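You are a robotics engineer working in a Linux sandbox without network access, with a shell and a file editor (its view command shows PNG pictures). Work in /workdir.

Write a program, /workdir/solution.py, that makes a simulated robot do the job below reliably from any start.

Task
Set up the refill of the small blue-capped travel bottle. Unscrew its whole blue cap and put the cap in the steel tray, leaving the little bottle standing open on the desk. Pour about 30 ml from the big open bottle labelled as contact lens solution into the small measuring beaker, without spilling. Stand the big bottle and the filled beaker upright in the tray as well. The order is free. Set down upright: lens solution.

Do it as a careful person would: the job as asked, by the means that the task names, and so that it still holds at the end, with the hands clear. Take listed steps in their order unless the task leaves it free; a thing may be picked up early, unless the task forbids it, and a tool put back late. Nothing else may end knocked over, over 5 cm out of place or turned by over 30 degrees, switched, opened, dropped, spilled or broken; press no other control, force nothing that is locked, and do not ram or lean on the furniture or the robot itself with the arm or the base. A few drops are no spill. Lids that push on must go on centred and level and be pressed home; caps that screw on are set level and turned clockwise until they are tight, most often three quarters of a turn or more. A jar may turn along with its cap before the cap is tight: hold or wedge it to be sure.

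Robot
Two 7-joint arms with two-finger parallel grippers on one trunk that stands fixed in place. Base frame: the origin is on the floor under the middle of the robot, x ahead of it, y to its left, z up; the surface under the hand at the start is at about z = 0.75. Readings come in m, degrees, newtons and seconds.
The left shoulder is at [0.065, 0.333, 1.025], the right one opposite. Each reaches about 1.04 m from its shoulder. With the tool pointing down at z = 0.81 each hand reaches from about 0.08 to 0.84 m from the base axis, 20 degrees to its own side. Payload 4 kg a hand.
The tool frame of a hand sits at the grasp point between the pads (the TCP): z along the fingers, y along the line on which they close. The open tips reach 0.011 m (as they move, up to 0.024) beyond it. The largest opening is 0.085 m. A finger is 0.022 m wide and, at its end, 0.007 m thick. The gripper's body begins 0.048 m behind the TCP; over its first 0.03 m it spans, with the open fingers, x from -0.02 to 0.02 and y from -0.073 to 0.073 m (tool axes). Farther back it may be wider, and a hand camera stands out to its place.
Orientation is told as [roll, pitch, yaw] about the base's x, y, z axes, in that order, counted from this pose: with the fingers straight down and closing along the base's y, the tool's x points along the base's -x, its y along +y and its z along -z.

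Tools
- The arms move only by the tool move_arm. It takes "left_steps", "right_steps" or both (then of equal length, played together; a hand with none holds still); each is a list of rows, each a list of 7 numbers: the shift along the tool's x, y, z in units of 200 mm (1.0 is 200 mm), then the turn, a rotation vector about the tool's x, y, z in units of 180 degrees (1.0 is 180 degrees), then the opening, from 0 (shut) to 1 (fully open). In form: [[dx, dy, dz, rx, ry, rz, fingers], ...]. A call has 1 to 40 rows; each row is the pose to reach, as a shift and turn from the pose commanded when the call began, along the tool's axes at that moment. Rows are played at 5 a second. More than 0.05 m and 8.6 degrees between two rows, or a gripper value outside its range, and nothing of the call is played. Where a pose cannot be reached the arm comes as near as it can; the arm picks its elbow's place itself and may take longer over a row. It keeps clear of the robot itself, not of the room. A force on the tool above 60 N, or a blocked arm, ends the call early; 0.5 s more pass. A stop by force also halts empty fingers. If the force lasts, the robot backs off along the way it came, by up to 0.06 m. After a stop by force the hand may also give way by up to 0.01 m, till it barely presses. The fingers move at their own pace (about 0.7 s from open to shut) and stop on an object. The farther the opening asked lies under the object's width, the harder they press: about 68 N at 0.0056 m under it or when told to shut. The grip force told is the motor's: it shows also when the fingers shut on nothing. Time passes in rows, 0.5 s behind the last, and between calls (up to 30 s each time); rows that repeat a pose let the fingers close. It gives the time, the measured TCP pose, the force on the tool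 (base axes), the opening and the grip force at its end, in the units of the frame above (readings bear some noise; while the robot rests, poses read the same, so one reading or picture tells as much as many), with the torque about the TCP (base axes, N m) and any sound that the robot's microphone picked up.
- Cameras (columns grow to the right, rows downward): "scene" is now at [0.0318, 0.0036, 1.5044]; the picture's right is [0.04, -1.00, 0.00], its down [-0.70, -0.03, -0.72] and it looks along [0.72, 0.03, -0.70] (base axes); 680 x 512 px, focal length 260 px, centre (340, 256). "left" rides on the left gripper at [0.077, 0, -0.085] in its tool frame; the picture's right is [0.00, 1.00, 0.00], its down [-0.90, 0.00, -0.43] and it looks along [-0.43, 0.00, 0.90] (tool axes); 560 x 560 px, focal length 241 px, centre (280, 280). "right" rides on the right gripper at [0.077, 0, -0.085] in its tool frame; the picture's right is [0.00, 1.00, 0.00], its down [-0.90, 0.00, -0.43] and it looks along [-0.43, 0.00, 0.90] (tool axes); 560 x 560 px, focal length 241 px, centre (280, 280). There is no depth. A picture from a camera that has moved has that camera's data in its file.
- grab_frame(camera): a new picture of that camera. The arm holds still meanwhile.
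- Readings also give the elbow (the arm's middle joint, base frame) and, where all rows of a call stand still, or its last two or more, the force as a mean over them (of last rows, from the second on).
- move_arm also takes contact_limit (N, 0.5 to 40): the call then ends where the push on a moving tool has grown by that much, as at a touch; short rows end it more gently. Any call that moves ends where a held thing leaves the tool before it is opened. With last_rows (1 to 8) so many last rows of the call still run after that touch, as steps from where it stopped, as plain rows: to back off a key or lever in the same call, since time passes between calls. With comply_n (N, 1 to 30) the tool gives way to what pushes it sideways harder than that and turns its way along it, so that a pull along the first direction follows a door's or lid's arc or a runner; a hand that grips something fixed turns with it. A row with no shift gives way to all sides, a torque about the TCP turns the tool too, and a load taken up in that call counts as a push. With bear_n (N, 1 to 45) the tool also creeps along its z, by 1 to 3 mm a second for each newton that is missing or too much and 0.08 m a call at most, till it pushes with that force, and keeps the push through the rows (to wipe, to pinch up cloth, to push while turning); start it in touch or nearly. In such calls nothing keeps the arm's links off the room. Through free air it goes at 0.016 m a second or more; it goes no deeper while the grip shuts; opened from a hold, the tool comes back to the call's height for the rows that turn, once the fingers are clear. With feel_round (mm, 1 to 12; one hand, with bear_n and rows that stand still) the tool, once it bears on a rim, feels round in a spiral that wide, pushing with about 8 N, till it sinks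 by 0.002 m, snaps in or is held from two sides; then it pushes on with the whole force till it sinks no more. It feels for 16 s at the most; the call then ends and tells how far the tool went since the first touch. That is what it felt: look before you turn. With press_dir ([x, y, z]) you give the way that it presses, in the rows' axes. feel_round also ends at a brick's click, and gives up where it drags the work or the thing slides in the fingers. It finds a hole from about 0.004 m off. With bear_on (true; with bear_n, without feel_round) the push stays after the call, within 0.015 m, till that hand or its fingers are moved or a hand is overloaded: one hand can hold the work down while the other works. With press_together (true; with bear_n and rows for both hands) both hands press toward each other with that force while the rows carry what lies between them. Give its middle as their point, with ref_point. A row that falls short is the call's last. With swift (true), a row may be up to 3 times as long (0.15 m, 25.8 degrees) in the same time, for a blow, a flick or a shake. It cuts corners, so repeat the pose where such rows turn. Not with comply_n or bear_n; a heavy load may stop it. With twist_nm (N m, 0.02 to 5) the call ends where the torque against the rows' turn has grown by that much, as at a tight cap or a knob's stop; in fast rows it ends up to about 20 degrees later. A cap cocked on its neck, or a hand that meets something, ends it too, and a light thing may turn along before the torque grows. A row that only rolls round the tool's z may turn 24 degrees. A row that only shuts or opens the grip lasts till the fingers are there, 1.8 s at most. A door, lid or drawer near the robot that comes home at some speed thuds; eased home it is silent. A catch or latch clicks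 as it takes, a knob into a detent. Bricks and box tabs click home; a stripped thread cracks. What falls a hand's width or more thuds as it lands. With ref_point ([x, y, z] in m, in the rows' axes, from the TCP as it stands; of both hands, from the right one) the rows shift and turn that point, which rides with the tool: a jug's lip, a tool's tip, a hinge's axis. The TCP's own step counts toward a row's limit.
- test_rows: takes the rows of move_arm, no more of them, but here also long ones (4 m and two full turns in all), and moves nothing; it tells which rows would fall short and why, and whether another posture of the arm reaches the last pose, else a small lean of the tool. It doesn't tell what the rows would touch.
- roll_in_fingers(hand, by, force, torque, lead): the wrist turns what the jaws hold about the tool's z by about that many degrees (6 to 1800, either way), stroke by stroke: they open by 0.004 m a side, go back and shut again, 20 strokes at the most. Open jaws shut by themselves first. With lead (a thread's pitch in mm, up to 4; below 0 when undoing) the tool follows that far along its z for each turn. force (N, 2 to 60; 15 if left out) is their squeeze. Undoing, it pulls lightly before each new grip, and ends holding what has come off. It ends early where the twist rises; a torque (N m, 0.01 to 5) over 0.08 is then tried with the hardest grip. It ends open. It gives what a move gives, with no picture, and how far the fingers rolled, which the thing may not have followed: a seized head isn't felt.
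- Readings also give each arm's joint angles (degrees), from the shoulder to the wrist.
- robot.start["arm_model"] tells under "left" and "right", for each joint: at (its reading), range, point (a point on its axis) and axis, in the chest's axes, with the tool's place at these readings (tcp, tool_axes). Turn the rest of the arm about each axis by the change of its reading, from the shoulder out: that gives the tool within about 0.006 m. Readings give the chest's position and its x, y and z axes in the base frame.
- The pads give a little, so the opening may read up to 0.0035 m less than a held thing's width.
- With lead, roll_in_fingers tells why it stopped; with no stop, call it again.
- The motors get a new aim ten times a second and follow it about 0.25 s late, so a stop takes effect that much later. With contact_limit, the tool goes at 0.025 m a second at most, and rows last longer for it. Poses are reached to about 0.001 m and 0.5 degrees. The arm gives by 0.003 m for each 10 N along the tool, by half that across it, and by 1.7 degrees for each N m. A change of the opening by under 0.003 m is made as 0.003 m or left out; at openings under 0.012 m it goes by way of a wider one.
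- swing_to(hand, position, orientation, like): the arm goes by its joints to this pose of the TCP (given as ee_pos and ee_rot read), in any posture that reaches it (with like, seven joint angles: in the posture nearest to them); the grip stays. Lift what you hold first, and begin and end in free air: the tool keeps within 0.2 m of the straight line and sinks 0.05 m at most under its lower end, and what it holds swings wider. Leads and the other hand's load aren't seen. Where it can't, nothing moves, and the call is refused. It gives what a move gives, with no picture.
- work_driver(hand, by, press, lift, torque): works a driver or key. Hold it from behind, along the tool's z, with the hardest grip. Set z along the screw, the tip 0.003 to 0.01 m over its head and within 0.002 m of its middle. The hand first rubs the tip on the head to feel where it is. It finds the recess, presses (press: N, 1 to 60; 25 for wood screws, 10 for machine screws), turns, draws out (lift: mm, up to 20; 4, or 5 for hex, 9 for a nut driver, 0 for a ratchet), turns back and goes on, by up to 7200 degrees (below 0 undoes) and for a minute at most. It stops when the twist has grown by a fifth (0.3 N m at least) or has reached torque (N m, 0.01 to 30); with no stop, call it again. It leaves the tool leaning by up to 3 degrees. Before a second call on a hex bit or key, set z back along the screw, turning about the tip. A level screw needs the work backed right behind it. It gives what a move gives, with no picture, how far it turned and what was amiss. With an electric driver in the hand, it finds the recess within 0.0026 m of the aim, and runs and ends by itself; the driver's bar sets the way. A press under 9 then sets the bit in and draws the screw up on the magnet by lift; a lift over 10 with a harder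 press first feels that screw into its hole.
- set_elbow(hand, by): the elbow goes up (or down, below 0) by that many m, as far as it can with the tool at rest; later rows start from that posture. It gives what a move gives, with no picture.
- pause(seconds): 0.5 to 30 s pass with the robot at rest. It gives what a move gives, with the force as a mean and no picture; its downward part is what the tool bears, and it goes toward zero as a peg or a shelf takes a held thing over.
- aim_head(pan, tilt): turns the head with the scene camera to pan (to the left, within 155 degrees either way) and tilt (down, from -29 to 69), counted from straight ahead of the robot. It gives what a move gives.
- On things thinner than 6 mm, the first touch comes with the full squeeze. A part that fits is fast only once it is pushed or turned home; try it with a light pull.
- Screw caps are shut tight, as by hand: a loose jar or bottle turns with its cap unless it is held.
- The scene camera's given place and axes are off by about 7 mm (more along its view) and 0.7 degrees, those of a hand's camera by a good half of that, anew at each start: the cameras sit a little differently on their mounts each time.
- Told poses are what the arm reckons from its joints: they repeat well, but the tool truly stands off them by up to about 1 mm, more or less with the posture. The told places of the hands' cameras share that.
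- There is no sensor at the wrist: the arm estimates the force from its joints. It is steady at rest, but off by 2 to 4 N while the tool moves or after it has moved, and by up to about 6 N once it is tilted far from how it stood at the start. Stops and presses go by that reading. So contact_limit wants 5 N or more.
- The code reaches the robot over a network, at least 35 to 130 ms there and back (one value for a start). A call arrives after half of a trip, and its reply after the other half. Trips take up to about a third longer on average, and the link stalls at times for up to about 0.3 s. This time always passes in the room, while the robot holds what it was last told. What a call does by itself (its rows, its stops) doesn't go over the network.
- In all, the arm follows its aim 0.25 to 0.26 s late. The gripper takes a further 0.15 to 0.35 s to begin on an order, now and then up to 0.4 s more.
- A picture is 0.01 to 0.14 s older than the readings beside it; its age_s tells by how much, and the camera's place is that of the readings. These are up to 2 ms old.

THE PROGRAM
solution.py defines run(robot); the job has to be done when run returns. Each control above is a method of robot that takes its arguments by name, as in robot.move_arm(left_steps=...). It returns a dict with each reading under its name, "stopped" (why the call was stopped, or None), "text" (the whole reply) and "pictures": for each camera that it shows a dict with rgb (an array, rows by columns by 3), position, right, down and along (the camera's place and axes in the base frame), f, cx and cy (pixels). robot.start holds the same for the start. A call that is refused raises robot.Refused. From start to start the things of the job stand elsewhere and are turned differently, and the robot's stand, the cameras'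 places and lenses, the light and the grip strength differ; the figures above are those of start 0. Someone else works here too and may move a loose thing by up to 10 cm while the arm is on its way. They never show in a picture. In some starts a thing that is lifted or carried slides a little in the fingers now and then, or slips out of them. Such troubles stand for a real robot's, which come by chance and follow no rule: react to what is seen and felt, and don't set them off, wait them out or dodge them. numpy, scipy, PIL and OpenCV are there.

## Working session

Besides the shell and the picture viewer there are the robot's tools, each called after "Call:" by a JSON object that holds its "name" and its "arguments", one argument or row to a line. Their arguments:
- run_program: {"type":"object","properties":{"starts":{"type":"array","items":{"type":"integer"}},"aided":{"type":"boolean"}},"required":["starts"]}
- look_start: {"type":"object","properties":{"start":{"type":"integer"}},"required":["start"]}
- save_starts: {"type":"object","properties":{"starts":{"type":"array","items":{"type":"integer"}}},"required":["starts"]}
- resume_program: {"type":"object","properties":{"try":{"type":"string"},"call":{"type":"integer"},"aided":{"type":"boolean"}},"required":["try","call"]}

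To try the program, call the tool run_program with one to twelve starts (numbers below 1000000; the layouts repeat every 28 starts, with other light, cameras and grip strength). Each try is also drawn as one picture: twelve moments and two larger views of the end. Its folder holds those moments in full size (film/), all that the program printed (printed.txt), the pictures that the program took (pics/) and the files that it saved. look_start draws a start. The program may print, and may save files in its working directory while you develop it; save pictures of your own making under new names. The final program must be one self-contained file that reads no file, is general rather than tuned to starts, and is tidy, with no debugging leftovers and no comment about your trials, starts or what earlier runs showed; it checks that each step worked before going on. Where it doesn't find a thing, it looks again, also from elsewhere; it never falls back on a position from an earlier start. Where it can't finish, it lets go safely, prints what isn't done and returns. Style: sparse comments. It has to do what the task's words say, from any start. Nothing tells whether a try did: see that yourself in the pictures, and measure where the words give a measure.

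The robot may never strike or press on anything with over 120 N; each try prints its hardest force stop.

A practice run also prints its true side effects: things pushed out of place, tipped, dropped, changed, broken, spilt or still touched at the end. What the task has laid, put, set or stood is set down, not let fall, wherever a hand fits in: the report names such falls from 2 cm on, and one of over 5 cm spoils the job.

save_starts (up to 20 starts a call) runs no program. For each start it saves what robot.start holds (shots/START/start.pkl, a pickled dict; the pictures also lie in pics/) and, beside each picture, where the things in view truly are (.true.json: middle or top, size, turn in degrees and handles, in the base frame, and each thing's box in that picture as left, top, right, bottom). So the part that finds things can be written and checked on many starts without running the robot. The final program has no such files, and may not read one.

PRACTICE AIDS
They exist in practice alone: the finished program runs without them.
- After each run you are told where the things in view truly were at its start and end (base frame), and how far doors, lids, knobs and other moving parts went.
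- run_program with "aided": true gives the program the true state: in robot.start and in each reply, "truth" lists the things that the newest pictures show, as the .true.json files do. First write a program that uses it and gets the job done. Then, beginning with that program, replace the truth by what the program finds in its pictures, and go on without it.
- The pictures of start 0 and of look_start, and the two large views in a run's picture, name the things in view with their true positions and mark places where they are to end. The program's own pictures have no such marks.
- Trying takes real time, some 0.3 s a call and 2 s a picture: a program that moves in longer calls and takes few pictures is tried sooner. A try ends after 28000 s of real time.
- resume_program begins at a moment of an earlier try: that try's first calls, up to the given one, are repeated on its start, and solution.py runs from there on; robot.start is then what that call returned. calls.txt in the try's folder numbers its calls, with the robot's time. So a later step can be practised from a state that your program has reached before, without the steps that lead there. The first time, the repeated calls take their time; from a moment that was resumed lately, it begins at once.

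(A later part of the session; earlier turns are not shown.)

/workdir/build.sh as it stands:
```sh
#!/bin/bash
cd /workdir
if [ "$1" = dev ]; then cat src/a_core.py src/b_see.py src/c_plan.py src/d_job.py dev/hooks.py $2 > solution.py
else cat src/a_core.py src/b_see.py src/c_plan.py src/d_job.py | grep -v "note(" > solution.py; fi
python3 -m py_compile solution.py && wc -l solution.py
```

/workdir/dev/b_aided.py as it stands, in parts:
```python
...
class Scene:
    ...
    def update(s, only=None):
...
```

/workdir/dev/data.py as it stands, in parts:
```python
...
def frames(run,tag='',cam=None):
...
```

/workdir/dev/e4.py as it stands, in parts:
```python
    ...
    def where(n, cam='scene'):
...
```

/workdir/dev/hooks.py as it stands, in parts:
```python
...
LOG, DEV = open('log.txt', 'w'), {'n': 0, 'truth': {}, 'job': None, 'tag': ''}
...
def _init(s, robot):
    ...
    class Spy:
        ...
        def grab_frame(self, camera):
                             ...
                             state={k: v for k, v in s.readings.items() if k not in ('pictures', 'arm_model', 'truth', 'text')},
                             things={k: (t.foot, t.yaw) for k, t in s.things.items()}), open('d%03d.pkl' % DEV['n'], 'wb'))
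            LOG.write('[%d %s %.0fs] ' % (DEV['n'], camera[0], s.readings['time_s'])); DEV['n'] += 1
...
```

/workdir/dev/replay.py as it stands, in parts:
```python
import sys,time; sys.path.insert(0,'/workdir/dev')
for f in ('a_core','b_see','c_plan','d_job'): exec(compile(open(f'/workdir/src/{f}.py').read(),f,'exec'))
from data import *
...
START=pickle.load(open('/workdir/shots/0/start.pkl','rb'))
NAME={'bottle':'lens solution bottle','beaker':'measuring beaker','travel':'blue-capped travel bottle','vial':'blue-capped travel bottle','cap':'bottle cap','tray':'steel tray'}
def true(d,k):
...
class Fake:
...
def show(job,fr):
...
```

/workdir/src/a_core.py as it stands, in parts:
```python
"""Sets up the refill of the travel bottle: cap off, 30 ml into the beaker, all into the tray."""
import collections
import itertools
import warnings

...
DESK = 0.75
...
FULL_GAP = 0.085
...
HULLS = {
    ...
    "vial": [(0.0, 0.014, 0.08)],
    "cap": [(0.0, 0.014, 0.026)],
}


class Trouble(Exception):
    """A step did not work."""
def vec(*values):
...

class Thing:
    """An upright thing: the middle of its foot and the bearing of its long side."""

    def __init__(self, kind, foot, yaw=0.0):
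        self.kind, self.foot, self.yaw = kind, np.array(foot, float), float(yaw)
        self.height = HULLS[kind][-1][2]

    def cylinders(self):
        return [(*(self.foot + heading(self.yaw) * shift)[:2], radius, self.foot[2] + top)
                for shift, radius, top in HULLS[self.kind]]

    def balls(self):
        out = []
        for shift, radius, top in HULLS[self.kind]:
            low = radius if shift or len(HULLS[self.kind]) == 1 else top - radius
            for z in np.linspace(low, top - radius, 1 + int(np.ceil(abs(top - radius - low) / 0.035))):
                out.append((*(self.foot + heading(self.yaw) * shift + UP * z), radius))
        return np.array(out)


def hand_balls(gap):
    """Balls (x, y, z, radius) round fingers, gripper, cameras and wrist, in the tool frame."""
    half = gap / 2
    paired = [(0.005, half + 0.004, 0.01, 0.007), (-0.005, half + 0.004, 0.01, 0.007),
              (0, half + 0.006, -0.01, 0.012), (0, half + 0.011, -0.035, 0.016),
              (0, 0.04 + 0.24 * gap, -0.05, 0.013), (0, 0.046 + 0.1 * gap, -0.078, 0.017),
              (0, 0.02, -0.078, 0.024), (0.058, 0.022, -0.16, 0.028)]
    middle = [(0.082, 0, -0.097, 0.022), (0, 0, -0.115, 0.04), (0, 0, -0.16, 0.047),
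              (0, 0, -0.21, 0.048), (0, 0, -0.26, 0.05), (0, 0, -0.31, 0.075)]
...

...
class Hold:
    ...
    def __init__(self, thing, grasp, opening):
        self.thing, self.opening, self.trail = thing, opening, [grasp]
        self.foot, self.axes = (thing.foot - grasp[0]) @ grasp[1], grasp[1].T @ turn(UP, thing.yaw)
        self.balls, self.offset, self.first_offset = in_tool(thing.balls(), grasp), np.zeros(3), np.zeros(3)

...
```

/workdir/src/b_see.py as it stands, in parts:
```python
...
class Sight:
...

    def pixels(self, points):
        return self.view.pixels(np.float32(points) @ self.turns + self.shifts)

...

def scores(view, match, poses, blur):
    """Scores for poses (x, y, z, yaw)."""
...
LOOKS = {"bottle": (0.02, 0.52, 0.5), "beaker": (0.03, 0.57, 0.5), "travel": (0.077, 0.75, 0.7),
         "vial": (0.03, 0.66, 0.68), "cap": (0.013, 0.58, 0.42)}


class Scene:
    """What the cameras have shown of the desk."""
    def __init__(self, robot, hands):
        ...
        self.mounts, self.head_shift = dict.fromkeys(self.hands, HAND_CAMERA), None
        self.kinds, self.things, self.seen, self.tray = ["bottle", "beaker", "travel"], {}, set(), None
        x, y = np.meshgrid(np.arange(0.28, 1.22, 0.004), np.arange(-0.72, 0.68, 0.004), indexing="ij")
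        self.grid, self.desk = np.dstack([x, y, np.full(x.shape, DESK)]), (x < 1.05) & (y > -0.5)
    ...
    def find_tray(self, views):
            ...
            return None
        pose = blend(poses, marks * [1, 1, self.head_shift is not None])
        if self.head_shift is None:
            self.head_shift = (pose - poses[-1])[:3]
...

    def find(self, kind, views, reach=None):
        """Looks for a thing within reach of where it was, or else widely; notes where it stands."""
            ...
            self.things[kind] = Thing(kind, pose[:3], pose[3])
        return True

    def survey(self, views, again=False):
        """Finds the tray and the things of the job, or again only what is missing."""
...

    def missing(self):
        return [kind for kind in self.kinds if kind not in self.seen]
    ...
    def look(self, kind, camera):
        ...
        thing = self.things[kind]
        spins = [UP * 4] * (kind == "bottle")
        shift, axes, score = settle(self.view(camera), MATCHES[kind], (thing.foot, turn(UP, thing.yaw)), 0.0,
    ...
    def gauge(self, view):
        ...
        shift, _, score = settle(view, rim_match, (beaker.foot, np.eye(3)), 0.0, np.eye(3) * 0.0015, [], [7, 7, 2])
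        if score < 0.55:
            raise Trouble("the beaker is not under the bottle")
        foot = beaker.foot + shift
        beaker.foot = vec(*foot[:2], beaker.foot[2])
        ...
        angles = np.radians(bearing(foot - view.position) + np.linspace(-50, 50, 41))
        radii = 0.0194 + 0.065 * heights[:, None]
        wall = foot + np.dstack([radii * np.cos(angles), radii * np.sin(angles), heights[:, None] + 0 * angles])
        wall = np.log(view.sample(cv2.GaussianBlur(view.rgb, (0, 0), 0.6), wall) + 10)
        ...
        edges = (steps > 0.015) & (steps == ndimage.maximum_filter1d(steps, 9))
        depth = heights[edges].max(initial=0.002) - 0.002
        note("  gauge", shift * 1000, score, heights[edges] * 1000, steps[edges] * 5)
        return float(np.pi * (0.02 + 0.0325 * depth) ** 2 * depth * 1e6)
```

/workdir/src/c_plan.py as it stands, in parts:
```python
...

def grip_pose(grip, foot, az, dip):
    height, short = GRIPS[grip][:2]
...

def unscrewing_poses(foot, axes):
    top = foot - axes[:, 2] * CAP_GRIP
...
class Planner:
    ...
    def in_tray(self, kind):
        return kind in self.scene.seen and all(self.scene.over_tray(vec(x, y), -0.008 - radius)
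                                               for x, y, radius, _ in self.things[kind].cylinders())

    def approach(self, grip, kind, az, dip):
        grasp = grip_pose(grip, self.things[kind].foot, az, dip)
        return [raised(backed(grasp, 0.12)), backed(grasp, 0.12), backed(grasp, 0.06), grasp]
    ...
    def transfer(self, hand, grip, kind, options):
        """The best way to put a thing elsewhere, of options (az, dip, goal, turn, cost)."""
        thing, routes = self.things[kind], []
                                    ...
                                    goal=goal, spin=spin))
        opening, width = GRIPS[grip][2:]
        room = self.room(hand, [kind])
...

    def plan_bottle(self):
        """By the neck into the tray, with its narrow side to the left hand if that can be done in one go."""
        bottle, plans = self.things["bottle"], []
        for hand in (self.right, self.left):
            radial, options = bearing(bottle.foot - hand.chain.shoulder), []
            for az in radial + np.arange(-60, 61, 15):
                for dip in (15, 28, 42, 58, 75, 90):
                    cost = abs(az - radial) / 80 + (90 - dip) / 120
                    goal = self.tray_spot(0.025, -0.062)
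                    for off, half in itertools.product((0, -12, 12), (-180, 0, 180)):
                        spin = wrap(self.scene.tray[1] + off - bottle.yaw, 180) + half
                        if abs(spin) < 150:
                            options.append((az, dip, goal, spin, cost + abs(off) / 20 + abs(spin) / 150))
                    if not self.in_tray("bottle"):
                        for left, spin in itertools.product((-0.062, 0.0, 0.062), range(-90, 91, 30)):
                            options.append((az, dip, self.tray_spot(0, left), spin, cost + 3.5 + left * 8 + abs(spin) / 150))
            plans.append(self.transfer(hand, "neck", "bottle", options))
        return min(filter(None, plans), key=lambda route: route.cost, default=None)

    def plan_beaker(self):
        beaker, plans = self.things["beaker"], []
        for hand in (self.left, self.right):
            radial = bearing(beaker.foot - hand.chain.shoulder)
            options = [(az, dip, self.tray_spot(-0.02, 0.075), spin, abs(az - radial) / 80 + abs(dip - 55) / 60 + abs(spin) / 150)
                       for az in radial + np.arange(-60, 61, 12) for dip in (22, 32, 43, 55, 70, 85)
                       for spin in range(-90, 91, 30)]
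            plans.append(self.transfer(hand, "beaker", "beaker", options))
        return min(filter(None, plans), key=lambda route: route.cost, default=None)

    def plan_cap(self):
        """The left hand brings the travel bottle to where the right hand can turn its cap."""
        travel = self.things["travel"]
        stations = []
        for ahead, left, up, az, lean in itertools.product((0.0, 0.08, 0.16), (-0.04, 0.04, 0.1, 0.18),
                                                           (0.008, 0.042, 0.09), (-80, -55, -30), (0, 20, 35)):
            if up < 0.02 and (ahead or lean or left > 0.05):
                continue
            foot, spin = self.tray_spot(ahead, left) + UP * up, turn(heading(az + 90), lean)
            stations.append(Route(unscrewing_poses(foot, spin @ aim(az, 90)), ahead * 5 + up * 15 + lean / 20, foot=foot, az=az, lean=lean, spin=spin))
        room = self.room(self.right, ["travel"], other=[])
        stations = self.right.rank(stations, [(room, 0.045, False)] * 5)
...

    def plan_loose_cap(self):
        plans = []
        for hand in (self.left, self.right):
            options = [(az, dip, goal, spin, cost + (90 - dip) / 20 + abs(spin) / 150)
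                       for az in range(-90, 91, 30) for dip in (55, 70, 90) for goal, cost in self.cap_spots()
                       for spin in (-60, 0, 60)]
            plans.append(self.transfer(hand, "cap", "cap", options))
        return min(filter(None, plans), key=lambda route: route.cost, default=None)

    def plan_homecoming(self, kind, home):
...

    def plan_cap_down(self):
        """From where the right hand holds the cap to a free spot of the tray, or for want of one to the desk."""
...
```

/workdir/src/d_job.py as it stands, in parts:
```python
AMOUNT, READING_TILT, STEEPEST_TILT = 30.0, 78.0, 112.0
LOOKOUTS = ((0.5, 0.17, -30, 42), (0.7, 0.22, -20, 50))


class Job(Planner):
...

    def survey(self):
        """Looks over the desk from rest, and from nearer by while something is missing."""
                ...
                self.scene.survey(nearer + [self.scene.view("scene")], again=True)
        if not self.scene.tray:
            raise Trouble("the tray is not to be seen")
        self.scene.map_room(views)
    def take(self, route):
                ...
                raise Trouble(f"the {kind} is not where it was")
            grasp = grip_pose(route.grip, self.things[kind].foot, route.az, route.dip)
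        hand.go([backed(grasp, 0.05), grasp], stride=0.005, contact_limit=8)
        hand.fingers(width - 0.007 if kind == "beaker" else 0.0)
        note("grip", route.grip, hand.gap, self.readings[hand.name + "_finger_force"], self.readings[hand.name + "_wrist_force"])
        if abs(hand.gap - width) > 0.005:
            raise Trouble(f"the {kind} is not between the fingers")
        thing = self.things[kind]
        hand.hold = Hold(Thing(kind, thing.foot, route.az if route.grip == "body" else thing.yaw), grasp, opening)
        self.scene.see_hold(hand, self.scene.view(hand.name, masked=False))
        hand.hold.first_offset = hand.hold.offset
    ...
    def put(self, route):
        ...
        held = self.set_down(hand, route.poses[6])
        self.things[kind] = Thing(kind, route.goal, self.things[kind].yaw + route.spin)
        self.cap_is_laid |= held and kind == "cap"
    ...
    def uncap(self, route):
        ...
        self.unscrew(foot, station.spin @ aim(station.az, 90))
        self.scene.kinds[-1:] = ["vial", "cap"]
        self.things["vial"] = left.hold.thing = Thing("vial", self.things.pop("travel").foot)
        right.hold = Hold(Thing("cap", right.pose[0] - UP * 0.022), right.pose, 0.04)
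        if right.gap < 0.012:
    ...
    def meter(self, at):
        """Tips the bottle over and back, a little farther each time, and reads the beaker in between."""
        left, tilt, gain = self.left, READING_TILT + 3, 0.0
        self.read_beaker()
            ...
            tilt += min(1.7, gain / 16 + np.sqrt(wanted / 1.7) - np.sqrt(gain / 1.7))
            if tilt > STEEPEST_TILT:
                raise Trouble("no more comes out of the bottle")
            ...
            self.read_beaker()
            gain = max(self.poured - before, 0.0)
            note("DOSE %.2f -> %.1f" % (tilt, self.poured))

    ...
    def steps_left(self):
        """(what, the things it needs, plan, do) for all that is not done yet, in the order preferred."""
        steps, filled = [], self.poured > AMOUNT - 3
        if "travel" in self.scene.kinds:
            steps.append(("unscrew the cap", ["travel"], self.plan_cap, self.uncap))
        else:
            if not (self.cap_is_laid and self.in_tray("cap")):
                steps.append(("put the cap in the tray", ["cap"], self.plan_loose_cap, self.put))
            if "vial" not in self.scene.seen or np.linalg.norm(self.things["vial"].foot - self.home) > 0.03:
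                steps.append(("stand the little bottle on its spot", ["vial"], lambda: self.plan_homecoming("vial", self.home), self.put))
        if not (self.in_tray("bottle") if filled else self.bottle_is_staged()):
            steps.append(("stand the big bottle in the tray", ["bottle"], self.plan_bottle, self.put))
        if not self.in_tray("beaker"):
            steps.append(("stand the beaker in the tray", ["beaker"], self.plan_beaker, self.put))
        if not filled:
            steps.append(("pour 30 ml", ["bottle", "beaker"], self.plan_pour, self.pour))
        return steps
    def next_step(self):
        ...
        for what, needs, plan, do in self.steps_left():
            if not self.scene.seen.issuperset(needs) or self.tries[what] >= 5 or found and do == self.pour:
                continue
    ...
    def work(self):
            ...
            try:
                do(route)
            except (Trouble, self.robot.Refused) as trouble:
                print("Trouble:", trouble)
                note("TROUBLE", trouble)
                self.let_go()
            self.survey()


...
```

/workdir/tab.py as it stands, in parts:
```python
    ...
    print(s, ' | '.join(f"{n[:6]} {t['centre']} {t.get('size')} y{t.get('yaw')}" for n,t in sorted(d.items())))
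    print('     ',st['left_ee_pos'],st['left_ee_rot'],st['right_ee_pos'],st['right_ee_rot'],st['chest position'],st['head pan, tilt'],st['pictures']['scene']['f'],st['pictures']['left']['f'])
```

View /workdir/v/a.png

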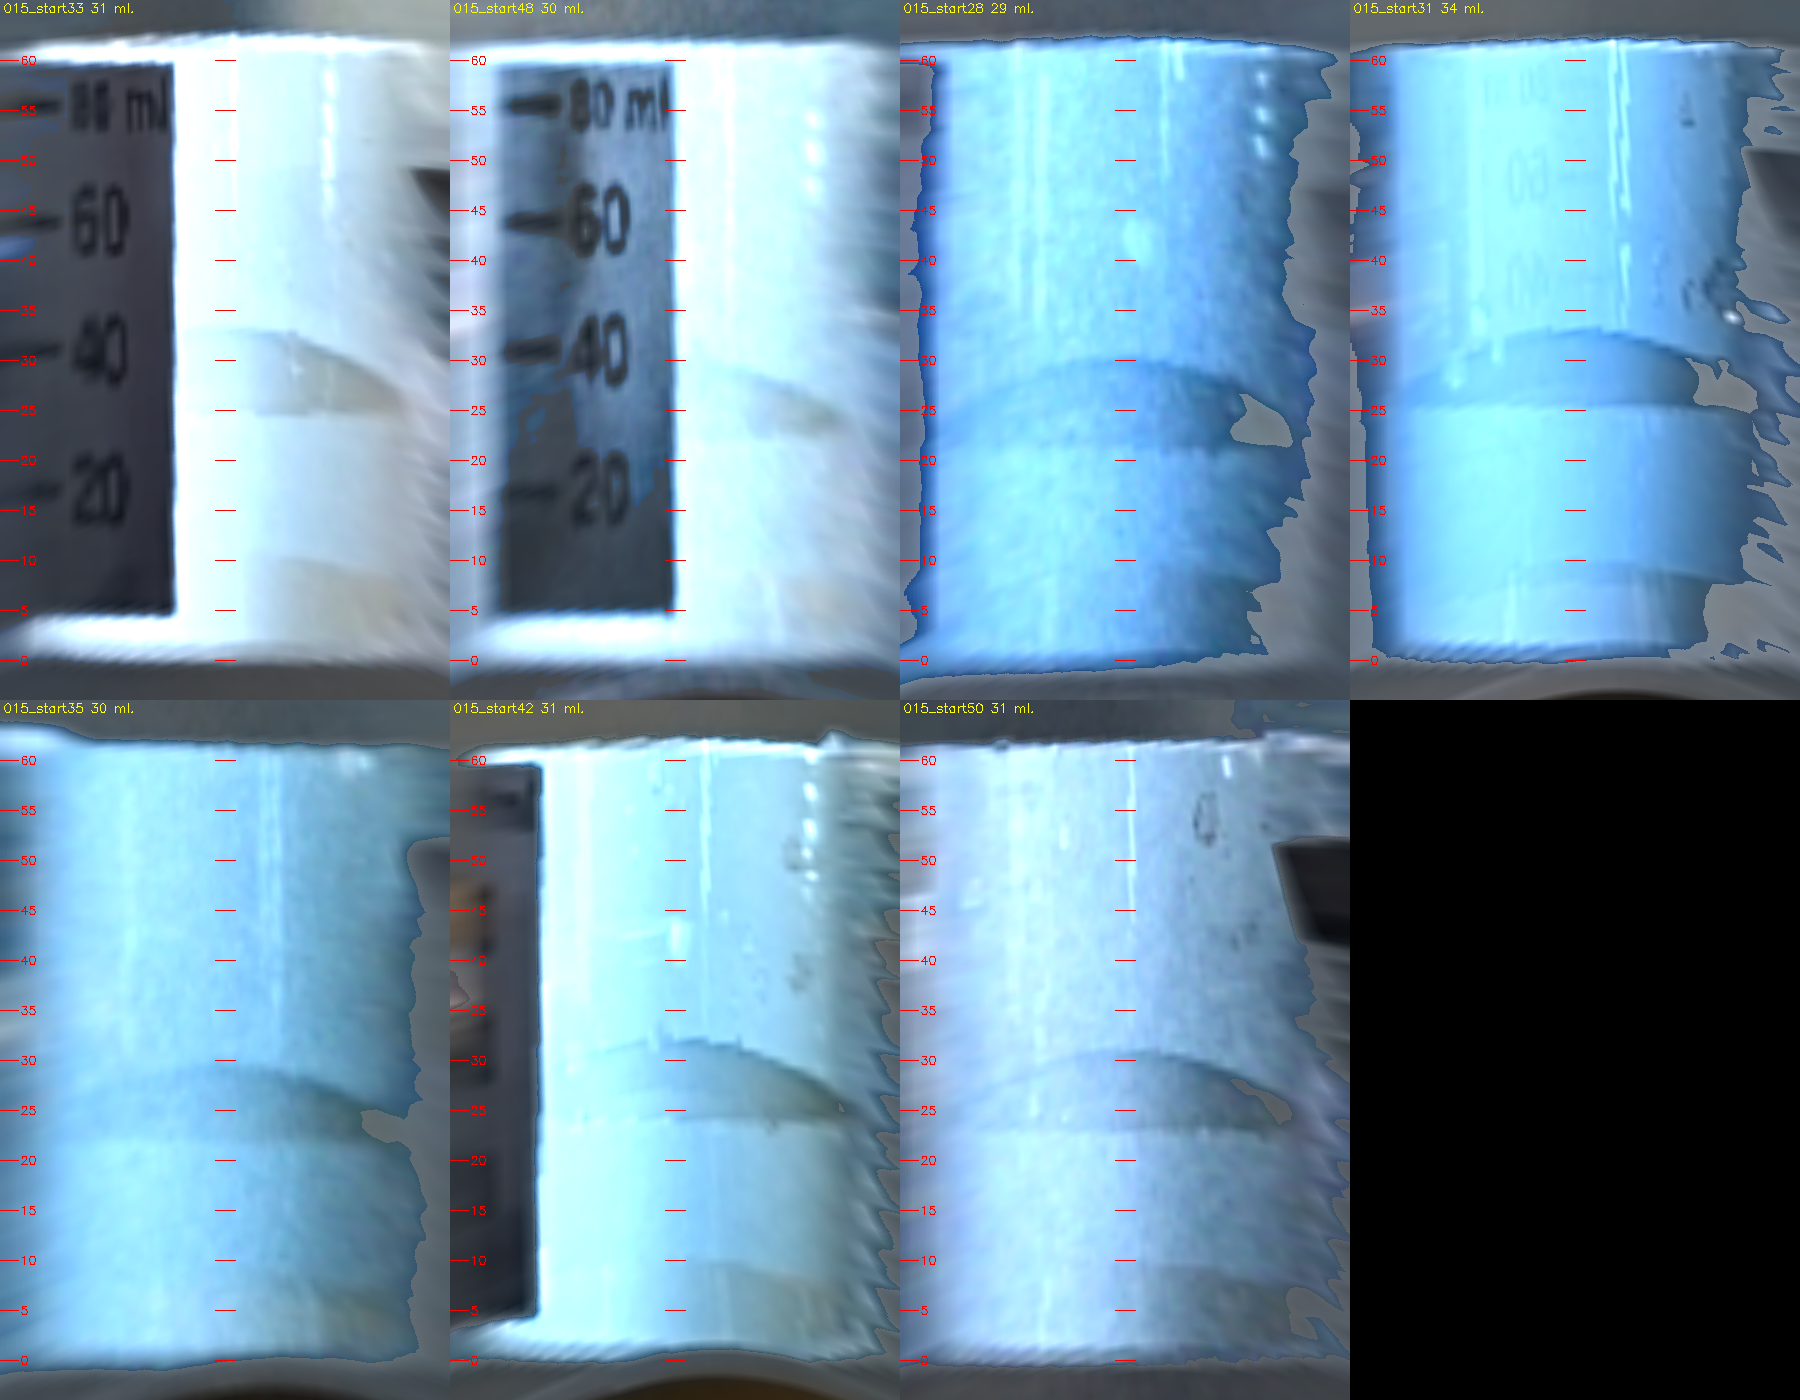

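```bash
cd /workdir; cat > dev/g5.py <<'E'
from replay import *
side={33:24.05,48:22.35,28:20.9,31:25.15,35:21.8,42:23.75,50:22.75}
for s,h in side.items():
    d=frames(f'015_start{s}','read_beaker')[-1]
    job=Job(Fake()); show(job,[d]); job.scene.mounts=d['mounts']; view=job.scene.view('left',masked=False)
    foot=d['things']['beaker'][0]
    out=[]
    for rr,zz in((0.0245,0.0623),(0.0248,0.0623),(0.0242,0.0623)):
      shift,_,score=settle(view,lambda s:s.ridge(loop(circle(zz,rr,32))),(foot,np.eye(3)),0.0,np.eye(3)*0.0015,[],[7,7,2]); f=foot+shift
      for fixed in (0,1):
        if fixed:
            top=f+UP*zz; ray=top-view.position; f=view.position+ray*(0.754+zz-view.position[2])/ray[2]-UP*zz
        heights=np.arange(0.015,0.036,0.0001); angles=np.radians(bearing(f-view.position)+np.linspace(-50,50,41)); radii=0.0197+0.071*heights[:,None]
        wall=f+np.dstack([radii*np.cos(angles),radii*np.sin(angles),heights[:,None]+0*angles])
        wall=np.log(view.sample(cv2.GaussianBlur(view.rgb,(0,0),0.6),wall)+10)
        steps=np.percentile(np.linalg.norm(ndimage.gaussian_filter(wall,(8,2,0),(1,0,0)),axis=2),40,axis=1)
        out.append(heights[steps.argmax()]*1000-h)
      out.append(foot[2]*1000+shift[2]*1000-700)
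    e=view.position-f; print(s,np.array(out),'elev %.0f dist %.3f'%(np.degrees(np.arctan2(e[2]-0.024,np.hypot(*e[:2])+0.021)),np.linalg.norm(e)))
E
cd dev; python3 g5.py; cd ..; grep -l DOSE runs/*/log.txt runs/*/printed.txt | wc -l;  for f in $(grep -l DOSE runs/01[0-4]*/log.txt); do echo $f $(grep -h DOSE $f | sed 's/.*DOSE//' | tail -6 | tr '\n' ';'); done | cut -c1-250 | head -40
```

```text
33 [-0.15 -0.15 53.94 -0.05 -0.15 52.62 -0.25 -0.25 55.06] elev 60 dist 0.174
48 [ 0.75  0.75 53.94  0.75  0.75 52.81  0.65  0.65 55.44] elev 60 dist 0.178
28 [ 1.7   1.7  53.    1.6   1.6  51.69  1.5   1.5  54.31] elev 58 dist 0.181
31 [ 1.25  1.25 54.12  1.35  1.35 52.62  1.15  1.25 55.06] elev 59 dist 0.183
35 [ 1.5   1.5  52.81  1.3   1.4  52.06  1.6   1.6  54.31] elev 58 dist 0.164
42 [ 0.35  0.45 53.    0.55  0.45 51.88  0.45  0.45 54.5 ] elev 59 dist 0.177
50 [ 1.45  1.45 53.19  1.35  1.35 52.06  1.35  1.35 54.88] elev 58 dist 0.189
7
```

```bash
cd /workdir; grep -il "dose" runs/*/*.txt | head -40; cat > dev/d1.py <<'E'
import numpy as np,glob,re
from scipy import optimize
R=[]
for f in sorted(glob.glob('/workdir/runs/*/log.txt')):
    d=[(float(a),float(b)) for a,b in re.findall(r'DOSE ([\d.]+) -> ([\d.]+)',open(f).read())]
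    if not d: continue
    base=np.median([v for t,v in d[:4]]) if len(d)>5 else 0; p=base; rows=[]
    for t,v in d:
        if v>base+1.5 and v>p+0.5: rows.append((t,p,v-p)); p=v
    R.append(rows)
for e in (1,1.5,2,2.5):
    def res(x):
        out=[]
        for rows in R:
            a=np.array(rows); on=a[:,0]-(a[:,2]/x[0])**(1/e)-a[:,1]/x[1]; w=on-on.mean()
            out+=list(a[:,2]-x[0]*np.clip(a[:,0]-on.mean()-a[:,1]/x[1],0,None)**e)
        return np.array(out)
    r=optimize.least_squares(res,[1.7,16]); print(e,r.x,np.sqrt((r.fun**2).mean()),len(r.fun))
E
python3 dev/d1.py
```

```text
runs/015_start28/log.txt
runs/015_start31/log.txt
runs/015_start33/log.txt
runs/015_start35/log.txt
runs/015_start42/log.txt
runs/015_start48/log.txt
runs/015_start50/log.txt
1 [ 6.12319005 15.86970737] 1.6293434564051568 26
1.5 [ 3.44204027 16.95866244] 1.4718438024277858 26
2 [ 1.58036239 17.3728369 ] 1.4138653807833037 26
2.5 [ 0.63394496 17.58728335] 1.3874937871759687 26
```

```bash
cd /workdir; rm -rf src_015; cp -r src src_015; python3 - <<'E'
import re
def sub(f,a,b):
    p='/workdir/src/'+f; s=open(p).read(); assert s.count(a)==1,(f,a,s.count(a)); open(p,'w').write(s.replace(a,b))
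def cut(f,a,z,b):
    p='/workdir/src/'+f; s=open(p).read(); assert s.count(a)==1,(f,a); i=s.index(a); j=s.index(z,i) if z else len(s); open(p,'w').write(s[:i]+b+s[j:])
A='a_core.py'
sub(A,'''    "cap": [(0.0, 0.014, 0.026)],
}
''','''    "cap": [(0.0, 0.014, 0.026)],
}
# What can be stood up again after a fall: how high the middle of its bottom lies then, and its tilt.
FALLEN = {"beaker": (0.0203, 85.6), "travel": (0.014, 90.0), "vial": (0.014, 90.0)}
''')
cut(A,'class Thing:','def hand_balls','''class Thing:
    """The point of the floor under a thing's middle, and the bearing of its long side or, if it lies, of its top."""

    def __init__(self, kind, foot, yaw=0.0, lying=False):
        self.kind, self.foot, self.yaw, self.lying = kind, np.array(foot, float), float(yaw), lying
        self.height = HULLS[kind][-1][2]
        self.bottom, self.axes = self.foot, np.column_stack([heading(yaw), heading(yaw + 90), UP])
        if lying:
            rise, tilt = FALLEN[kind]
            self.bottom = self.foot - heading(yaw) * self.height / 2 + UP * rise
            self.axes = self.axes @ turn((0, 1, 0), tilt)

    def cylinders(self):
        if self.lying:
            return [(x, y, radius, z + radius) for x, y, z, radius in self.balls()]
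        return [(*(self.foot + heading(self.yaw) * shift)[:2], radius, self.foot[2] + top)
                for shift, radius, top in HULLS[self.kind]]

    def balls(self):
        out = []
        for shift, radius, top in HULLS[self.kind]:
            low = radius if shift or len(HULLS[self.kind]) == 1 else top - radius
            for z in np.linspace(low, top - radius, 1 + int(np.ceil(abs(top - radius - low) / 0.035))):
                out.append((*(self.bottom + self.axes @ (shift, 0, z)), radius))
        return np.array(out)


''')
sub(A,'''        self.foot, self.axes = (thing.foot - grasp[0]) @ grasp[1], grasp[1].T @ turn(UP, thing.yaw)
''','''        self.foot, self.axes = (thing.bottom - grasp[0]) @ grasp[1], grasp[1].T @ thing.axes
''')

B='b_see.py'
sub(B,'''    def pixels(self, points):
        return self.view.pixels(np.float32(points)''','''    def within(self, origin, axes):
        """The same for a model that has this origin and these axes in the poses."""
        moved = copy.copy(self)
        moved.shifts, moved.turns = self.shifts + np.float32([origin]) @ self.turns, np.float32(axes.T) @ self.turns
        moved.eye = np.float32((self.eye - origin) @ axes)
        return moved

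    def pixels(self, points):
        return self.view.pixels(np.float32(points)''')
sub(A,'import collections\n','import collections\nimport copy\n')
sub(B,'''def scores(view, match, poses, blur):''','''def match_for(kind, lying):
    model = Thing(kind, np.zeros(3), 0.0, lying)
    return lambda s: MATCHES[kind](s.within(model.bottom, model.axes))


def scores(view, match, poses, blur):''')
sub(B,'''        pose = blend(poses, marks * [1, 1, self.head_shift is not None])
''','''        pose = blend(poses, np.append(marks[:-1], marks[-1] * (self.head_shift is not None)))
''')
cut(B,'    def find(self, kind','    def missing(self)','''    def places_for(self, kind, views, grid, lying):
        """The cells in which a thing may be."""
        if kind == "vial":
            wanted = self.around(self.things[kind].foot, 0.22)
        else:
            height = FALLEN[kind][0] if lying else LOOKS[kind][0]
            spread = np.ones((19, 19) if lying and kind == "travel" else (3, 3), np.uint8)
            wanted = cv2.dilate(np.uint8(~wood_at(views, grid + UP * height)), spread) > 0
        for other in self.seen.intersection(self.kinds[:self.kinds.index(kind)]):
            for x, y, radius, _ in self.things[other].cylinders():
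                wanted &= ~self.around(vec(x, y), radius + 0.008)
        return wanted & self.desk

    def find(self, kind, views, reach=None, fallen=False):
        """Looks for a thing within reach of where it was, or else widely, there also lying if it may have fallen."""
        grid, known, found = np.dstack([self.grid[..., :2], self.floor_at(self.grid)]), self.things.get(kind), []
        for lying in [known.lying] if reach else [False] + [True] * (fallen and kind in FALLEN):
            wanted = self.around(known.foot, reach) if reach else self.places_for(kind, views, grid, lying)
            yaws = np.arange(0, 360, 15.0) if lying else np.arange(0, 180, 20.0) if kind == "bottle" else [0.0]
            poses, marks = search(views, match_for(kind, lying), grid, yaws, wanted, 0.01)
            pose = blend(poses, marks)
            found.append((marks.mean(), np.sort(marks)[-2:], Thing(kind, pose[:3], pose[3], lying)))
            note("find", kind, reach, lying, pose, marks, np.sort(marks)[-2:].mean())
        _, best_two, thing = max(found, key=lambda one: one[0])
        least = LOOKS[kind][1]
        if best_two.mean() < least and not (reach and best_two[-1] > least + 0.05):
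            return False
        if not known or np.abs(thing.foot - known.foot).max() > 0.005 or thing.lying or known.lying or \\
                kind == "bottle" and abs(wrap(thing.yaw - known.yaw, 180)) > 10:
            self.things[kind] = thing
        return True

    def survey(self, views):
        """Finds the tray and the things of the job from afar. The bare vial is too faint for a wide search."""
        self.tray, self.seen = self.find_tray(views), set()
        for kind in self.kinds if self.tray else []:
            if kind in self.things and self.find(kind, views, 0.008) or kind != "vial" and self.find(kind, views):
                self.seen.add(kind)

    def hunt(self, views):
        """Looks for what is missing in closer views."""
        self.tray = self.tray or self.find_tray(views)
        for kind in self.missing() if self.tray else []:
            if self.find(kind, views, fallen=True):
                self.seen.add(kind)

''')
cut(B,'        spins = [UP * 4] * (kind == "bottle")','        return True\n\n    def see_hold','''        spins = [UP * 4] * (kind == "bottle" or thing.lying)
        shift, axes, score = settle(self.view(camera), match_for(kind, thing.lying), (thing.foot, turn(UP, thing.yaw)),
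                                    0.0, np.eye(3)[:2] * 0.002, spins, [8, 8] + [3] * len(spins))
        note("  look", kind, shift, score)
        if score < LOOKS[kind][2]:
            return self.find(kind, [self.view(other) for other in CAMERAS if other != camera], 0.008)
        self.things[kind] = Thing(kind, thing.foot + shift, bearing(axes[:, 0]), thing.lying)
''')
cut(B,'        radii = 0.0194','        wall = foot','''        radii = 0.0202 + 0.071 * heights[:, None]
''')
cut(B,'        depth = heights[edges]',None,'''        note("  gauge", shift * 1000, score, heights[edges] * 1000, steps[edges] * 5)
        return float(np.interp(heights[edges].max(initial=0.0), list(MARKS.values()), list(MARKS)))
''')
sub(B,'''         "vial": (0.03, 0.66, 0.68), "cap": (0.013, 0.58, 0.42)}
''','''         "vial": (0.03, 0.66, 0.68), "cap": (0.013, 0.58, 0.42)}
# The heights of the beaker's millilitre marks.
MARKS = {0: 0.0017, 20: 0.017, 40: 0.0309, 60: 0.0438}
''')

C='c_plan.py'
cut(C,'def grip_pose','def unscrewing_poses','''def grip_pose(grip, thing, az, dip):
    """For a thing that lies, dip is what it will be once the thing stands."""
    height, short = GRIPS[grip][:2]
    if thing.lying:
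        return thing.foot + heading(thing.yaw) * (height - thing.height / 2) + UP * 0.028, aim(az, 90 + dip)
    return thing.foot + UP * height - heading(az) * short, aim(az, dip)


def gripped(grip, thing, az):
    """The thing as the fingers turn it: they square up all but a neck."""
    return thing if grip == "neck" else Thing(thing.kind, thing.foot, az, thing.lying)


def carried(pose, foot, goal, spin):
    """The tool pose after the thing that it holds has gone from foot to goal and turned by spin."""
    return goal + spin @ (pose[0] - foot), spin @ pose[1]


def cheapest(routes):
    return min(filter(None, routes), key=lambda route: route.cost, default=None)


''')
sub(C,'grasp = grip_pose(grip, self.things[kind].foot, az, dip)','grasp = grip_pose(grip, self.things[kind], az, dip)')
cut(C,'''        """The best way to put a thing elsewhere''','        opening, width = GRIPS[grip][2:]','''        """The best way to put a thing elsewhere, of options (az, dip, the thing as it is to be, cost)."""
        routes = []
        for (az, dip), group in itertools.groupby(options, lambda option: option[:2]):
            inward, thing = self.approach(grip, kind, az, dip), gripped(grip, self.things[kind], az)
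            grasp = inward[-1]
            load = in_tool(thing.balls(), grasp)
            for _, _, goal, cost in group:
                down = carried(grasp, thing.bottom, goal.bottom, goal.axes @ thing.axes.T)
                for lift in (LIFT, 0.08, 0.11):
                    poses = inward + [backed(grasp, up=lift), backed(down, up=lift - goal.foot[2] + thing.foot[2]), down,
                                      backed(down, 0.07), raised(backed(down, 0.07))]
                    routes.append(Route(poses, cost + (lift - LIFT) * 30, load, grip=grip, kind=kind, az=az, dip=dip,
                                        goal=goal))
''')
cut(C,'    def plan_bottle','    def plan_cap(self)','''    def plan_bottle(self):
        """By the neck into the tray, with its narrow side to the left hand if that can be done in one go."""
        bottle, goals, plans = self.things["bottle"], [], []
        for off, half in itertools.product((0, -12, 12), (-180, 0, 180)):
            spin = wrap(self.scene.tray[1] + off - bottle.yaw, 180) + half
            goals.append((-0.062, 0.025, spin, abs(off) / 20))
        if not self.in_tray("bottle"):
            goals += [(left, 0.0, spin, 3.5 + left * 8) for left in (-0.062, 0.0, 0.062) for spin in range(-90, 91, 30)]
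        goals = [(Thing("bottle", self.tray_spot(ahead, left), bottle.yaw + spin), cost + abs(spin) / 150)
                 for left, ahead, spin, cost in goals if abs(spin) < 150]
        for hand in (self.right, self.left):
            radial = bearing(bottle.foot - hand.chain.shoulder)
            options = [(radial + off, dip, goal, cost + abs(off) / 80 + (90 - dip) / 120)
                       for off in range(-60, 61, 15) for dip in (15, 28, 42, 58, 75, 90) for goal, cost in goals]
            plans.append(self.transfer(hand, "neck", "bottle", options))
        return cheapest(plans)

    def plan_move(self, kind, grip, spots, dips, best_dip):
        """A round thing from where it stands to one of the spots, each given with a cost."""
        plans = []
        for hand in (self.left, self.right):
            radial = bearing(self.things[kind].foot - hand.chain.shoulder)
            options = [(radial + off, dip, Thing(kind, spot, radial + off + spin),
                        cost + abs(off) / 80 + abs(dip - best_dip) / 60 + abs(spin) / 150)
                       for off in range(-60, 61, 12) for dip in dips for spot, cost in spots for spin in range(-90, 91, 30)]
            plans.append(self.transfer(hand, grip, kind, options))
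        return cheapest(plans)

    def plan_beaker(self):
        return self.plan_move("beaker", "beaker", [(self.tray_spot(-0.02, 0.075), 0.0)], (22, 32, 43, 55, 70, 85), 55)

    def plan_raising(self, kind, spots):
        """Stands a fallen thing up on one of the spots, or for want of a way lays it nearer, its top to the robot."""
        thing, plans, grip = self.things[kind], [], "beaker" if kind == "beaker" else "travel"
        for hand in (self.left, self.right):
            radial = bearing(thing.foot - hand.chain.shoulder)
            stood = [(Thing(kind, spot, bearing(spot - hand.chain.shoulder) + off), cost + abs(off) / 80)
                     for spot, cost in spots for off in range(-60, 61, 20)]
            laid = [(Thing(kind, spot, radial + 180 + off, True), cost + 6 + abs(off) / 60)
                    for spot, cost in self.desk_spots(thing.foot - heading(radial) * 0.06) for off in range(-90, 91, 30)]
            options = [(thing.yaw + skew, dip, goal, cost + abs(skew) / 15 + abs(dip) / 90)
                       for skew in (0, -25, 25) for dip in (-45, -25, 0, 22, 32, 45) for goal, cost in laid + stood * (dip > 0)]
            plans.append(self.transfer(hand, grip, kind, options))
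        return cheapest(plans)

    def desk_spots(self, near):
        """Places on the desk round a point and clear of the tray, each with a cost."""
        spots = [(vec(*near[:2], DESK) + heading(az) * far, far * 10) for far, az in
                 [(0.0, 0)] + list(itertools.product((0.07, 0.15), range(0, 360, 90)))]
        return [(spot, cost) for spot, cost in spots
                if not self.scene.over_tray(spot, 0.06) and spot[0] > self.scene.tray[0][0]]

''')
cut(C,'    def plan_loose_cap','    def plan_cap_down','''    def plan_loose_cap(self):
        return self.plan_move("cap", "cap", self.cap_spots(), (55, 70, 90), 90)

    def plan_homecoming(self, home):
        if self.things["vial"].lying:
            return self.plan_raising("vial", [(home, 0.0)] + [(spot, cost + 2) for spot, cost in self.desk_spots(home)[1:]])
        return self.plan_move("vial", "travel", [(home, 0.0)], (22, 32, 45), 32)

''')

D='d_job.py'
sub(D,'''LOOKOUTS = ((0.5, 0.17, -30, 42), (0.7, 0.22, -20, 50))
''','''# A dose in ml is this times the squared tilt beyond the brim; the brim recedes by a degree for so many ml.
DOSE_GAIN, BRIM_SHIFT = 1.6, 17.0
DESK_PLACES = ((0.6, 0.15), (0.85, 0.2), (0.75, -0.2))
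''')
cut(D,'    def survey(self):','        if not self.scene.tray:\n            raise','''    def views_of(self, place):
        """Closer views of a place from three sides, and that of the head."""
        views, distance = [], 0.2 if "bottle" in self.scene.seen else 0.36
        for hand, sides in ((self.left, (-30, 25)), (self.right, (15,))):
            for side in sides:
                az, routes = bearing(place - hand.chain.shoulder) + side, []
                for off, dip, more in itertools.product((0, -15, 15, -30, 30), (55, 42, 68), (0.0, 0.07, 0.15)):
                    pose = backed((vec(*place[:2], DESK), aim(az + off, dip)), distance + more)
                    routes.append(Route([raised(pose), pose], abs(off) / 30 + abs(dip - 55) / 30 + more * 12))
                route = hand.choose(routes, [(self.room(hand), FULL_GAP, False)] * 2, self.room(hand))
                if route:
                    hand.swing(route.joints[0])
                    hand.go(route.poses[1:])
                    views.append(self.scene.view(hand.name))
                    hand.go(route.poses[:1])
            self.rest(hand)
        return views + [self.scene.view("scene")]

    def survey(self, doubted=None):
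        """Looks over the desk from rest, then from nearer by for what is missing or may have fallen."""
        self.rest()
        views = [self.scene.view(camera) for camera in CAMERAS]
        self.scene.survey(views)
        self.scene.seen -= {doubted} & set(FALLEN)
        last_seen = [self.things[kind].foot for kind in self.scene.missing() if kind in self.things]
        for place in last_seen + [vec(x, y, DESK) for x, y in DESK_PLACES]:
            if self.scene.missing():
                self.scene.hunt(self.views_of(place))
''')
sub(D,'grasp = grip_pose(route.grip, self.things[kind].foot, route.az, route.dip)','grasp = grip_pose(route.grip, self.things[kind], route.az, route.dip)')
sub(D,'''        thing = self.things[kind]
        hand.hold = Hold(Thing(kind, thing.foot, route.az if route.grip == "body" else thing.yaw), grasp, opening)
''','''        hand.hold = Hold(gripped(route.grip, self.things[kind], route.az), grasp, opening)
''')
sub(D,'self.things[kind] = Thing(kind, route.goal, self.things[kind].yaw + route.spin)','self.things[kind] = route.goal')
cut(D,'        left, tilt, gain = self.left','            if tilt > STEEPEST_TILT','''        left, tilt, brim, brims = self.left, READING_TILT + 3, STEEPEST_TILT, []
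        self.read_beaker()
        while self.poured < AMOUNT - 1.2:
            wanted = min(9.0, 0.8 * (AMOUNT + 0.5 - self.poured))
            tilt = min(tilt + 1.7, np.mean(brims or [brim]) + self.poured / BRIM_SHIFT + np.sqrt(wanted / DOSE_GAIN))
''')
sub(D,'''            gain = max(self.poured - before, 0.0)
''','''            dose = max(self.poured - before, 0.0)
            brim = tilt - before / BRIM_SHIFT - np.sqrt(dose / DOSE_GAIN)
            brims = brims[-2:] + [brim] if dose > 1.5 else []
''')
cut(D,'        steps, filled = [], self.poured','        if not (self.in_tray("bottle") if filled','''        steps, filled = [], self.poured > AMOUNT - 3
        for kind in ("travel", "beaker"):
            if kind in self.scene.seen and self.things[kind].lying:
                spots = self.desk_spots(self.things[kind].foot)
                steps.append((f"stand the {kind} up again", [], functools.partial(self.plan_raising, kind, spots), self.put))
        if "travel" in self.scene.kinds:
            steps.append(("unscrew the cap", ["travel"], self.plan_cap, self.uncap))
        else:
            if not (self.cap_is_laid and self.in_tray("cap")):
                steps.append(("put the cap in the tray", ["cap"], self.plan_loose_cap, self.put))
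            if not self.scene.stands("vial") or np.linalg.norm(self.things["vial"].foot - self.home) > 0.03:
                plan = functools.partial(self.plan_homecoming, self.home)
                steps.append(("stand the little bottle on its spot", [], plan, self.put))
''')
sub(A,'import itertools\n','import functools\nimport itertools\n')
sub(D,'if not self.scene.seen.issuperset(needs) or self.tries','if not all(map(self.scene.stands, needs)) or self.tries')
sub(B,'''    def missing(self):''','''    def stands(self, kind):
        return kind in self.seen and not self.things[kind].lying

    def missing(self):''')
sub(C,'''        return kind in self.scene.seen and all(self.scene.over_tray(vec(x, y), -0.008 - radius)
                                               for x, y''','''        return self.scene.stands(kind) and all(self.scene.over_tray(vec(x, y), -0.008 - radius)
                                               for x, y''')
sub(C,'''    def plan_homecoming(self, home):
''','''    def plan_homecoming(self, home):
        if "vial" not in self.scene.seen:
            return None
''')
sub(D,'''            try:
                do(route)
            except''','''            try:
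                do(route)
                doubted = None
            except''')
sub(D,'''                self.let_go()
            self.survey()
''','''                doubted = self.left.hold.thing.kind if self.left.hold else route.kind
                self.let_go()
            self.survey(doubted)
''')
E
./build.sh dev; sed -i 's/things={k: (t.foot, t.yaw) for/things={k: (t.foot, t.yaw, t.lying) for/' dev/hooks.py
```

```text
1520 solution.py
```

```bash
cd /workdir; cat > dev/ed.py <<'E'
A,B,C,D='a_core.py','b_see.py','c_plan.py','d_job.py'
def sub(f,a,b):
    p='/workdir/src/'+f; s=open(p).read(); assert s.count(a)==1,(f,a,s.count(a)); open(p,'w').write(s.replace(a,b))
def cut(f,a,z,b):
    p='/workdir/src/'+f; s=open(p).read(); assert s.count(a)==1,(f,a); i=s.index(a); j=s.index(z,i) if z else len(s); open(p,'w').write(s[:i]+b+s[j:])
E
cd dev; python3 - <<'E'
from ed import *
sub(D,'''                doubted = None
''','')
sub(D,'''                doubted = self.left.hold.thing.kind if self.left.hold else route.kind
''','')
sub(D,'self.survey(doubted)','self.survey()')
sub(D,'def survey(self, doubted=None):','def survey(self):')
sub(D,'''        self.scene.seen -= {doubted} & set(FALLEN)
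''','')
sub(D,'''        hand.fingers(width - 0.007 if kind == "beaker" else 0.0)
''','''        self.scene.doubted.add(kind)
        hand.fingers(width - 0.007 if kind == "beaker" else 0.0)
''')
sub(D,'''        self.scene.kinds[-1:] = ["vial", "cap"]
''','''        self.scene.kinds[-1:] = ["vial", "cap"]
        self.scene.doubted.add("vial")
''')
sub(B,'''        self.kinds, self.things, self.seen, self.tray = ["bottle", "beaker", "travel"], {}, set(), None
''','''        self.kinds, self.things, self.tray = ["bottle", "beaker", "travel"], {}, None
        self.seen, self.doubted = set(), set()
''')
sub(B,'''or kind != "vial" and self.find(kind, views):
                self.seen.add(kind)
''','''or kind != "vial" and self.find(kind, views):
                self.seen.add(kind)
        self.seen -= self.doubted.intersection(FALLEN)
''')
sub(B,'''            if self.find(kind, views, fallen=True):
                self.seen.add(kind)
''','''            if self.find(kind, views, fallen=True):
                self.seen.add(kind)
                self.doubted.discard(kind)
''')
sub(B,'''        if score < LOOKS[kind][2]:
''','''        if score < LOOKS[kind][2]:
            self.doubted.add(kind)
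''')
sub(B,'''bearing(axes[:, 0]), thing.lying)
''','''bearing(axes[:, 0]), thing.lying)
        self.doubted.discard(kind)
''')
sub(B,'''        if score < 0.55:
            raise Trouble("the beaker''','''        if score < 0.55:
            self.doubted.add("beaker")
            raise Trouble("the beaker''')
E
cat > /workdir/dev/lay.py <<'E'

# dev only: lays things on their side and has them stood up again; falls back on the truth
import traceback
TN = {'beaker': 'measuring beaker', 'travel': 'blue-capped travel bottle', 'vial': 'blue-capped travel bottle'}
def lay(job, kind, rng):
    thing, grip = job.things[kind], 'beaker' if kind == 'beaker' else 'travel'
    for _ in range(8):
        t = job.scene.tray[0]
        spot = vec(t[0] + rng.uniform(0.14, 0.36), t[1] + rng.uniform(-0.08, 0.22), DESK)
        if rng.random() < 0.2: spot = job.tray_spot(rng.uniform(-.02, .02), rng.uniform(-.07, .07))
        yaw = rng.uniform(0, 360); plans = []
        for hand in (job.left, job.right):
            radial = bearing(thing.foot - hand.chain.shoulder)
            plans.append(job.transfer(hand, grip, kind, [(radial + off, dip, Thing(kind, spot, yaw, True), abs(off) / 80) for off in range(-48, 49, 24) for dip in (22, 32, 45)]))
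        route = cheapest(plans)
        if route and route.cost < 6: break
    else: return None
    note('LAY', kind, spot, yaw); job.put(route); DEV['laid'] = yaw
    job.things[kind] = Thing(kind, spot + [*rng.normal(size=2) * 0.035, 0]); job.scene.doubted.add(kind)
    return route.goal
def run(robot):
    job = Job(robot); rng = np.random.default_rng(int(robot.start['left_ee_pos'][0] * 1e4))
    job.rest(); job.readings.update(robot.aim_head(pan=0, tilt=47))
    for hand in (job.left, job.right): job.scene.calibrate(hand)
    job.survey(); places = DESK_PLACES
    globals()['DESK_PLACES'] = ()
    def attempt(do, route):
        try: do(route)
        except (Trouble, robot.Refused) as t: note('TROUBLE', t); print('Trouble', t); job.let_go()
    for kind in ORDER:
        if kind == 'uncap':
            route = job.plan_cap()
            if route: attempt(job.uncap, route)
            job.survey(); continue
        if not job.scene.stands(kind): continue
        try: goal = lay(job, kind, rng)
        except Trouble as t: note('TROUBLE', t); job.let_go(); job.survey(); continue
        if not goal: continue
        job.survey()
        t = DEV['truth'][TN[kind]]; th = job.things[kind]
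        note('RESULT', kind, kind in job.scene.seen, th.lying, th.foot[:2] - t['centre'][:2], wrap(th.yaw - goal.yaw), t)
        pickle.dump(dict(kind=kind, n=DEV['n'], yaw=goal.yaw, truth=t), open('lay%03d.pkl' % DEV['n'], 'wb'))
        if t['tilt'] > 60 and (not th.lying or np.linalg.norm(th.foot[:2] - t['centre'][:2]) > 0.015 or abs(wrap(th.yaw - goal.yaw)) > 30):
            job.things[kind] = Thing(kind, (*t['centre'][:2], goal.foot[2]), goal.yaw, True)
        job.scene.seen.add(kind)
        for _ in range(3):
            if kind not in job.scene.seen or not job.things[kind].lying: break
            route = job.plan_homecoming(job.home) if kind == 'vial' else job.plan_raising(kind, job.desk_spots(job.things[kind].foot))
            if not route: note('NOPLAN'); break
            note('RAISE', route.hand.name, route.cost, route.clear, route.az, route.dip, route.goal.foot, route.goal.lying)
            attempt(job.put, route); job.survey()
            note('AFTER', DEV['truth'][TN[kind]], job.things[kind].foot, job.things[kind].lying)
ORDER = ['travel', 'uncap', 'vial', 'vial', 'beaker']
E
cd /workdir; cat > dev/p1.py <<'E'
from replay import *
job=Job(Fake()); job.readings['left_joint angles']=job.readings['right_joint angles']=list(REST)
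job.scene.tray=(vec(.52,.03),90.); job.scene.desk=(job.scene.grid[...,0]<1.07)&(job.scene.grid[...,1]>-.55); job.scene.relief=job.scene.walls=Relief(job.scene.grid,np.where(job.scene.desk,0,np.inf))
job.things['bottle']=Thing('bottle',job.tray_spot(.025,-.062),90); job.scene.seen={'bottle','vial'}
for x,y in ((.68,.15),(.78,.1),(.88,.12),(.95,.05)):
    out=[]
    for yaw in range(0,360,45):
        job.things['vial']=Thing('vial',(x,y,DESK),yaw,True); t=time.time()
        r=job.plan_homecoming(vec(.88,.126,DESK))
        out.append(f'{yaw}:'+(f'{r.hand.name[0]}{r.cost:.1f}{"L" if r.goal.lying else ""} d{r.dip} s{r.az-yaw:.0f}' if r else '-')+f' {time.time()-t:.0f}s')
    print(x,y,' | '.join(out),flush=True)
E
cd dev; python3 p1.py
```

```text
0.68 0.15 0:l8.6L d0 s0 10s | 45:l8.8L d0 s0 10s | 90:l1.3 d22 s0 11s | 135:l1.2 d22 s0 11s | 180:l1.1 d22 s0 11s | 225:l1.6 d22 s0 11s | 270:l2.9 d22 s-25 13s | 315:l8.8L d0 s0 10s
0.78 0.1 0:l10.3L d-25 s0 13s | 45:l12.0L d-25 s-25 11s | 90:l3.0 d45 s25 12s | 135:l1.3 d22 s0 12s | 180:l1.1 d22 s0 12s | 225:r2.0 d32 s0 13s | 270:r3.7 d45 s-25 12s | 315:l10.4L d-25 s0 12s
0.88 0.12 0:l13.0L d-45 s-25 10s | 45:l13.3L d-45 s-25 11s | 90:- 9s | 135:l1.4 d45 s0 10s | 180:l1.3 d32 s0 10s | 225:l2.9 d45 s-25 10s | 270:- 9s | 315:l11.5L d-45 s0 9s
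0.95 0.05 0:- 8s | 45:- 8s | 90:- 7s | 135:l3.4 d45 s25 8s | 180:l3.5 d45 s-25 10s | 225:- 9s | 270:- 8s | 315:- 8s
```

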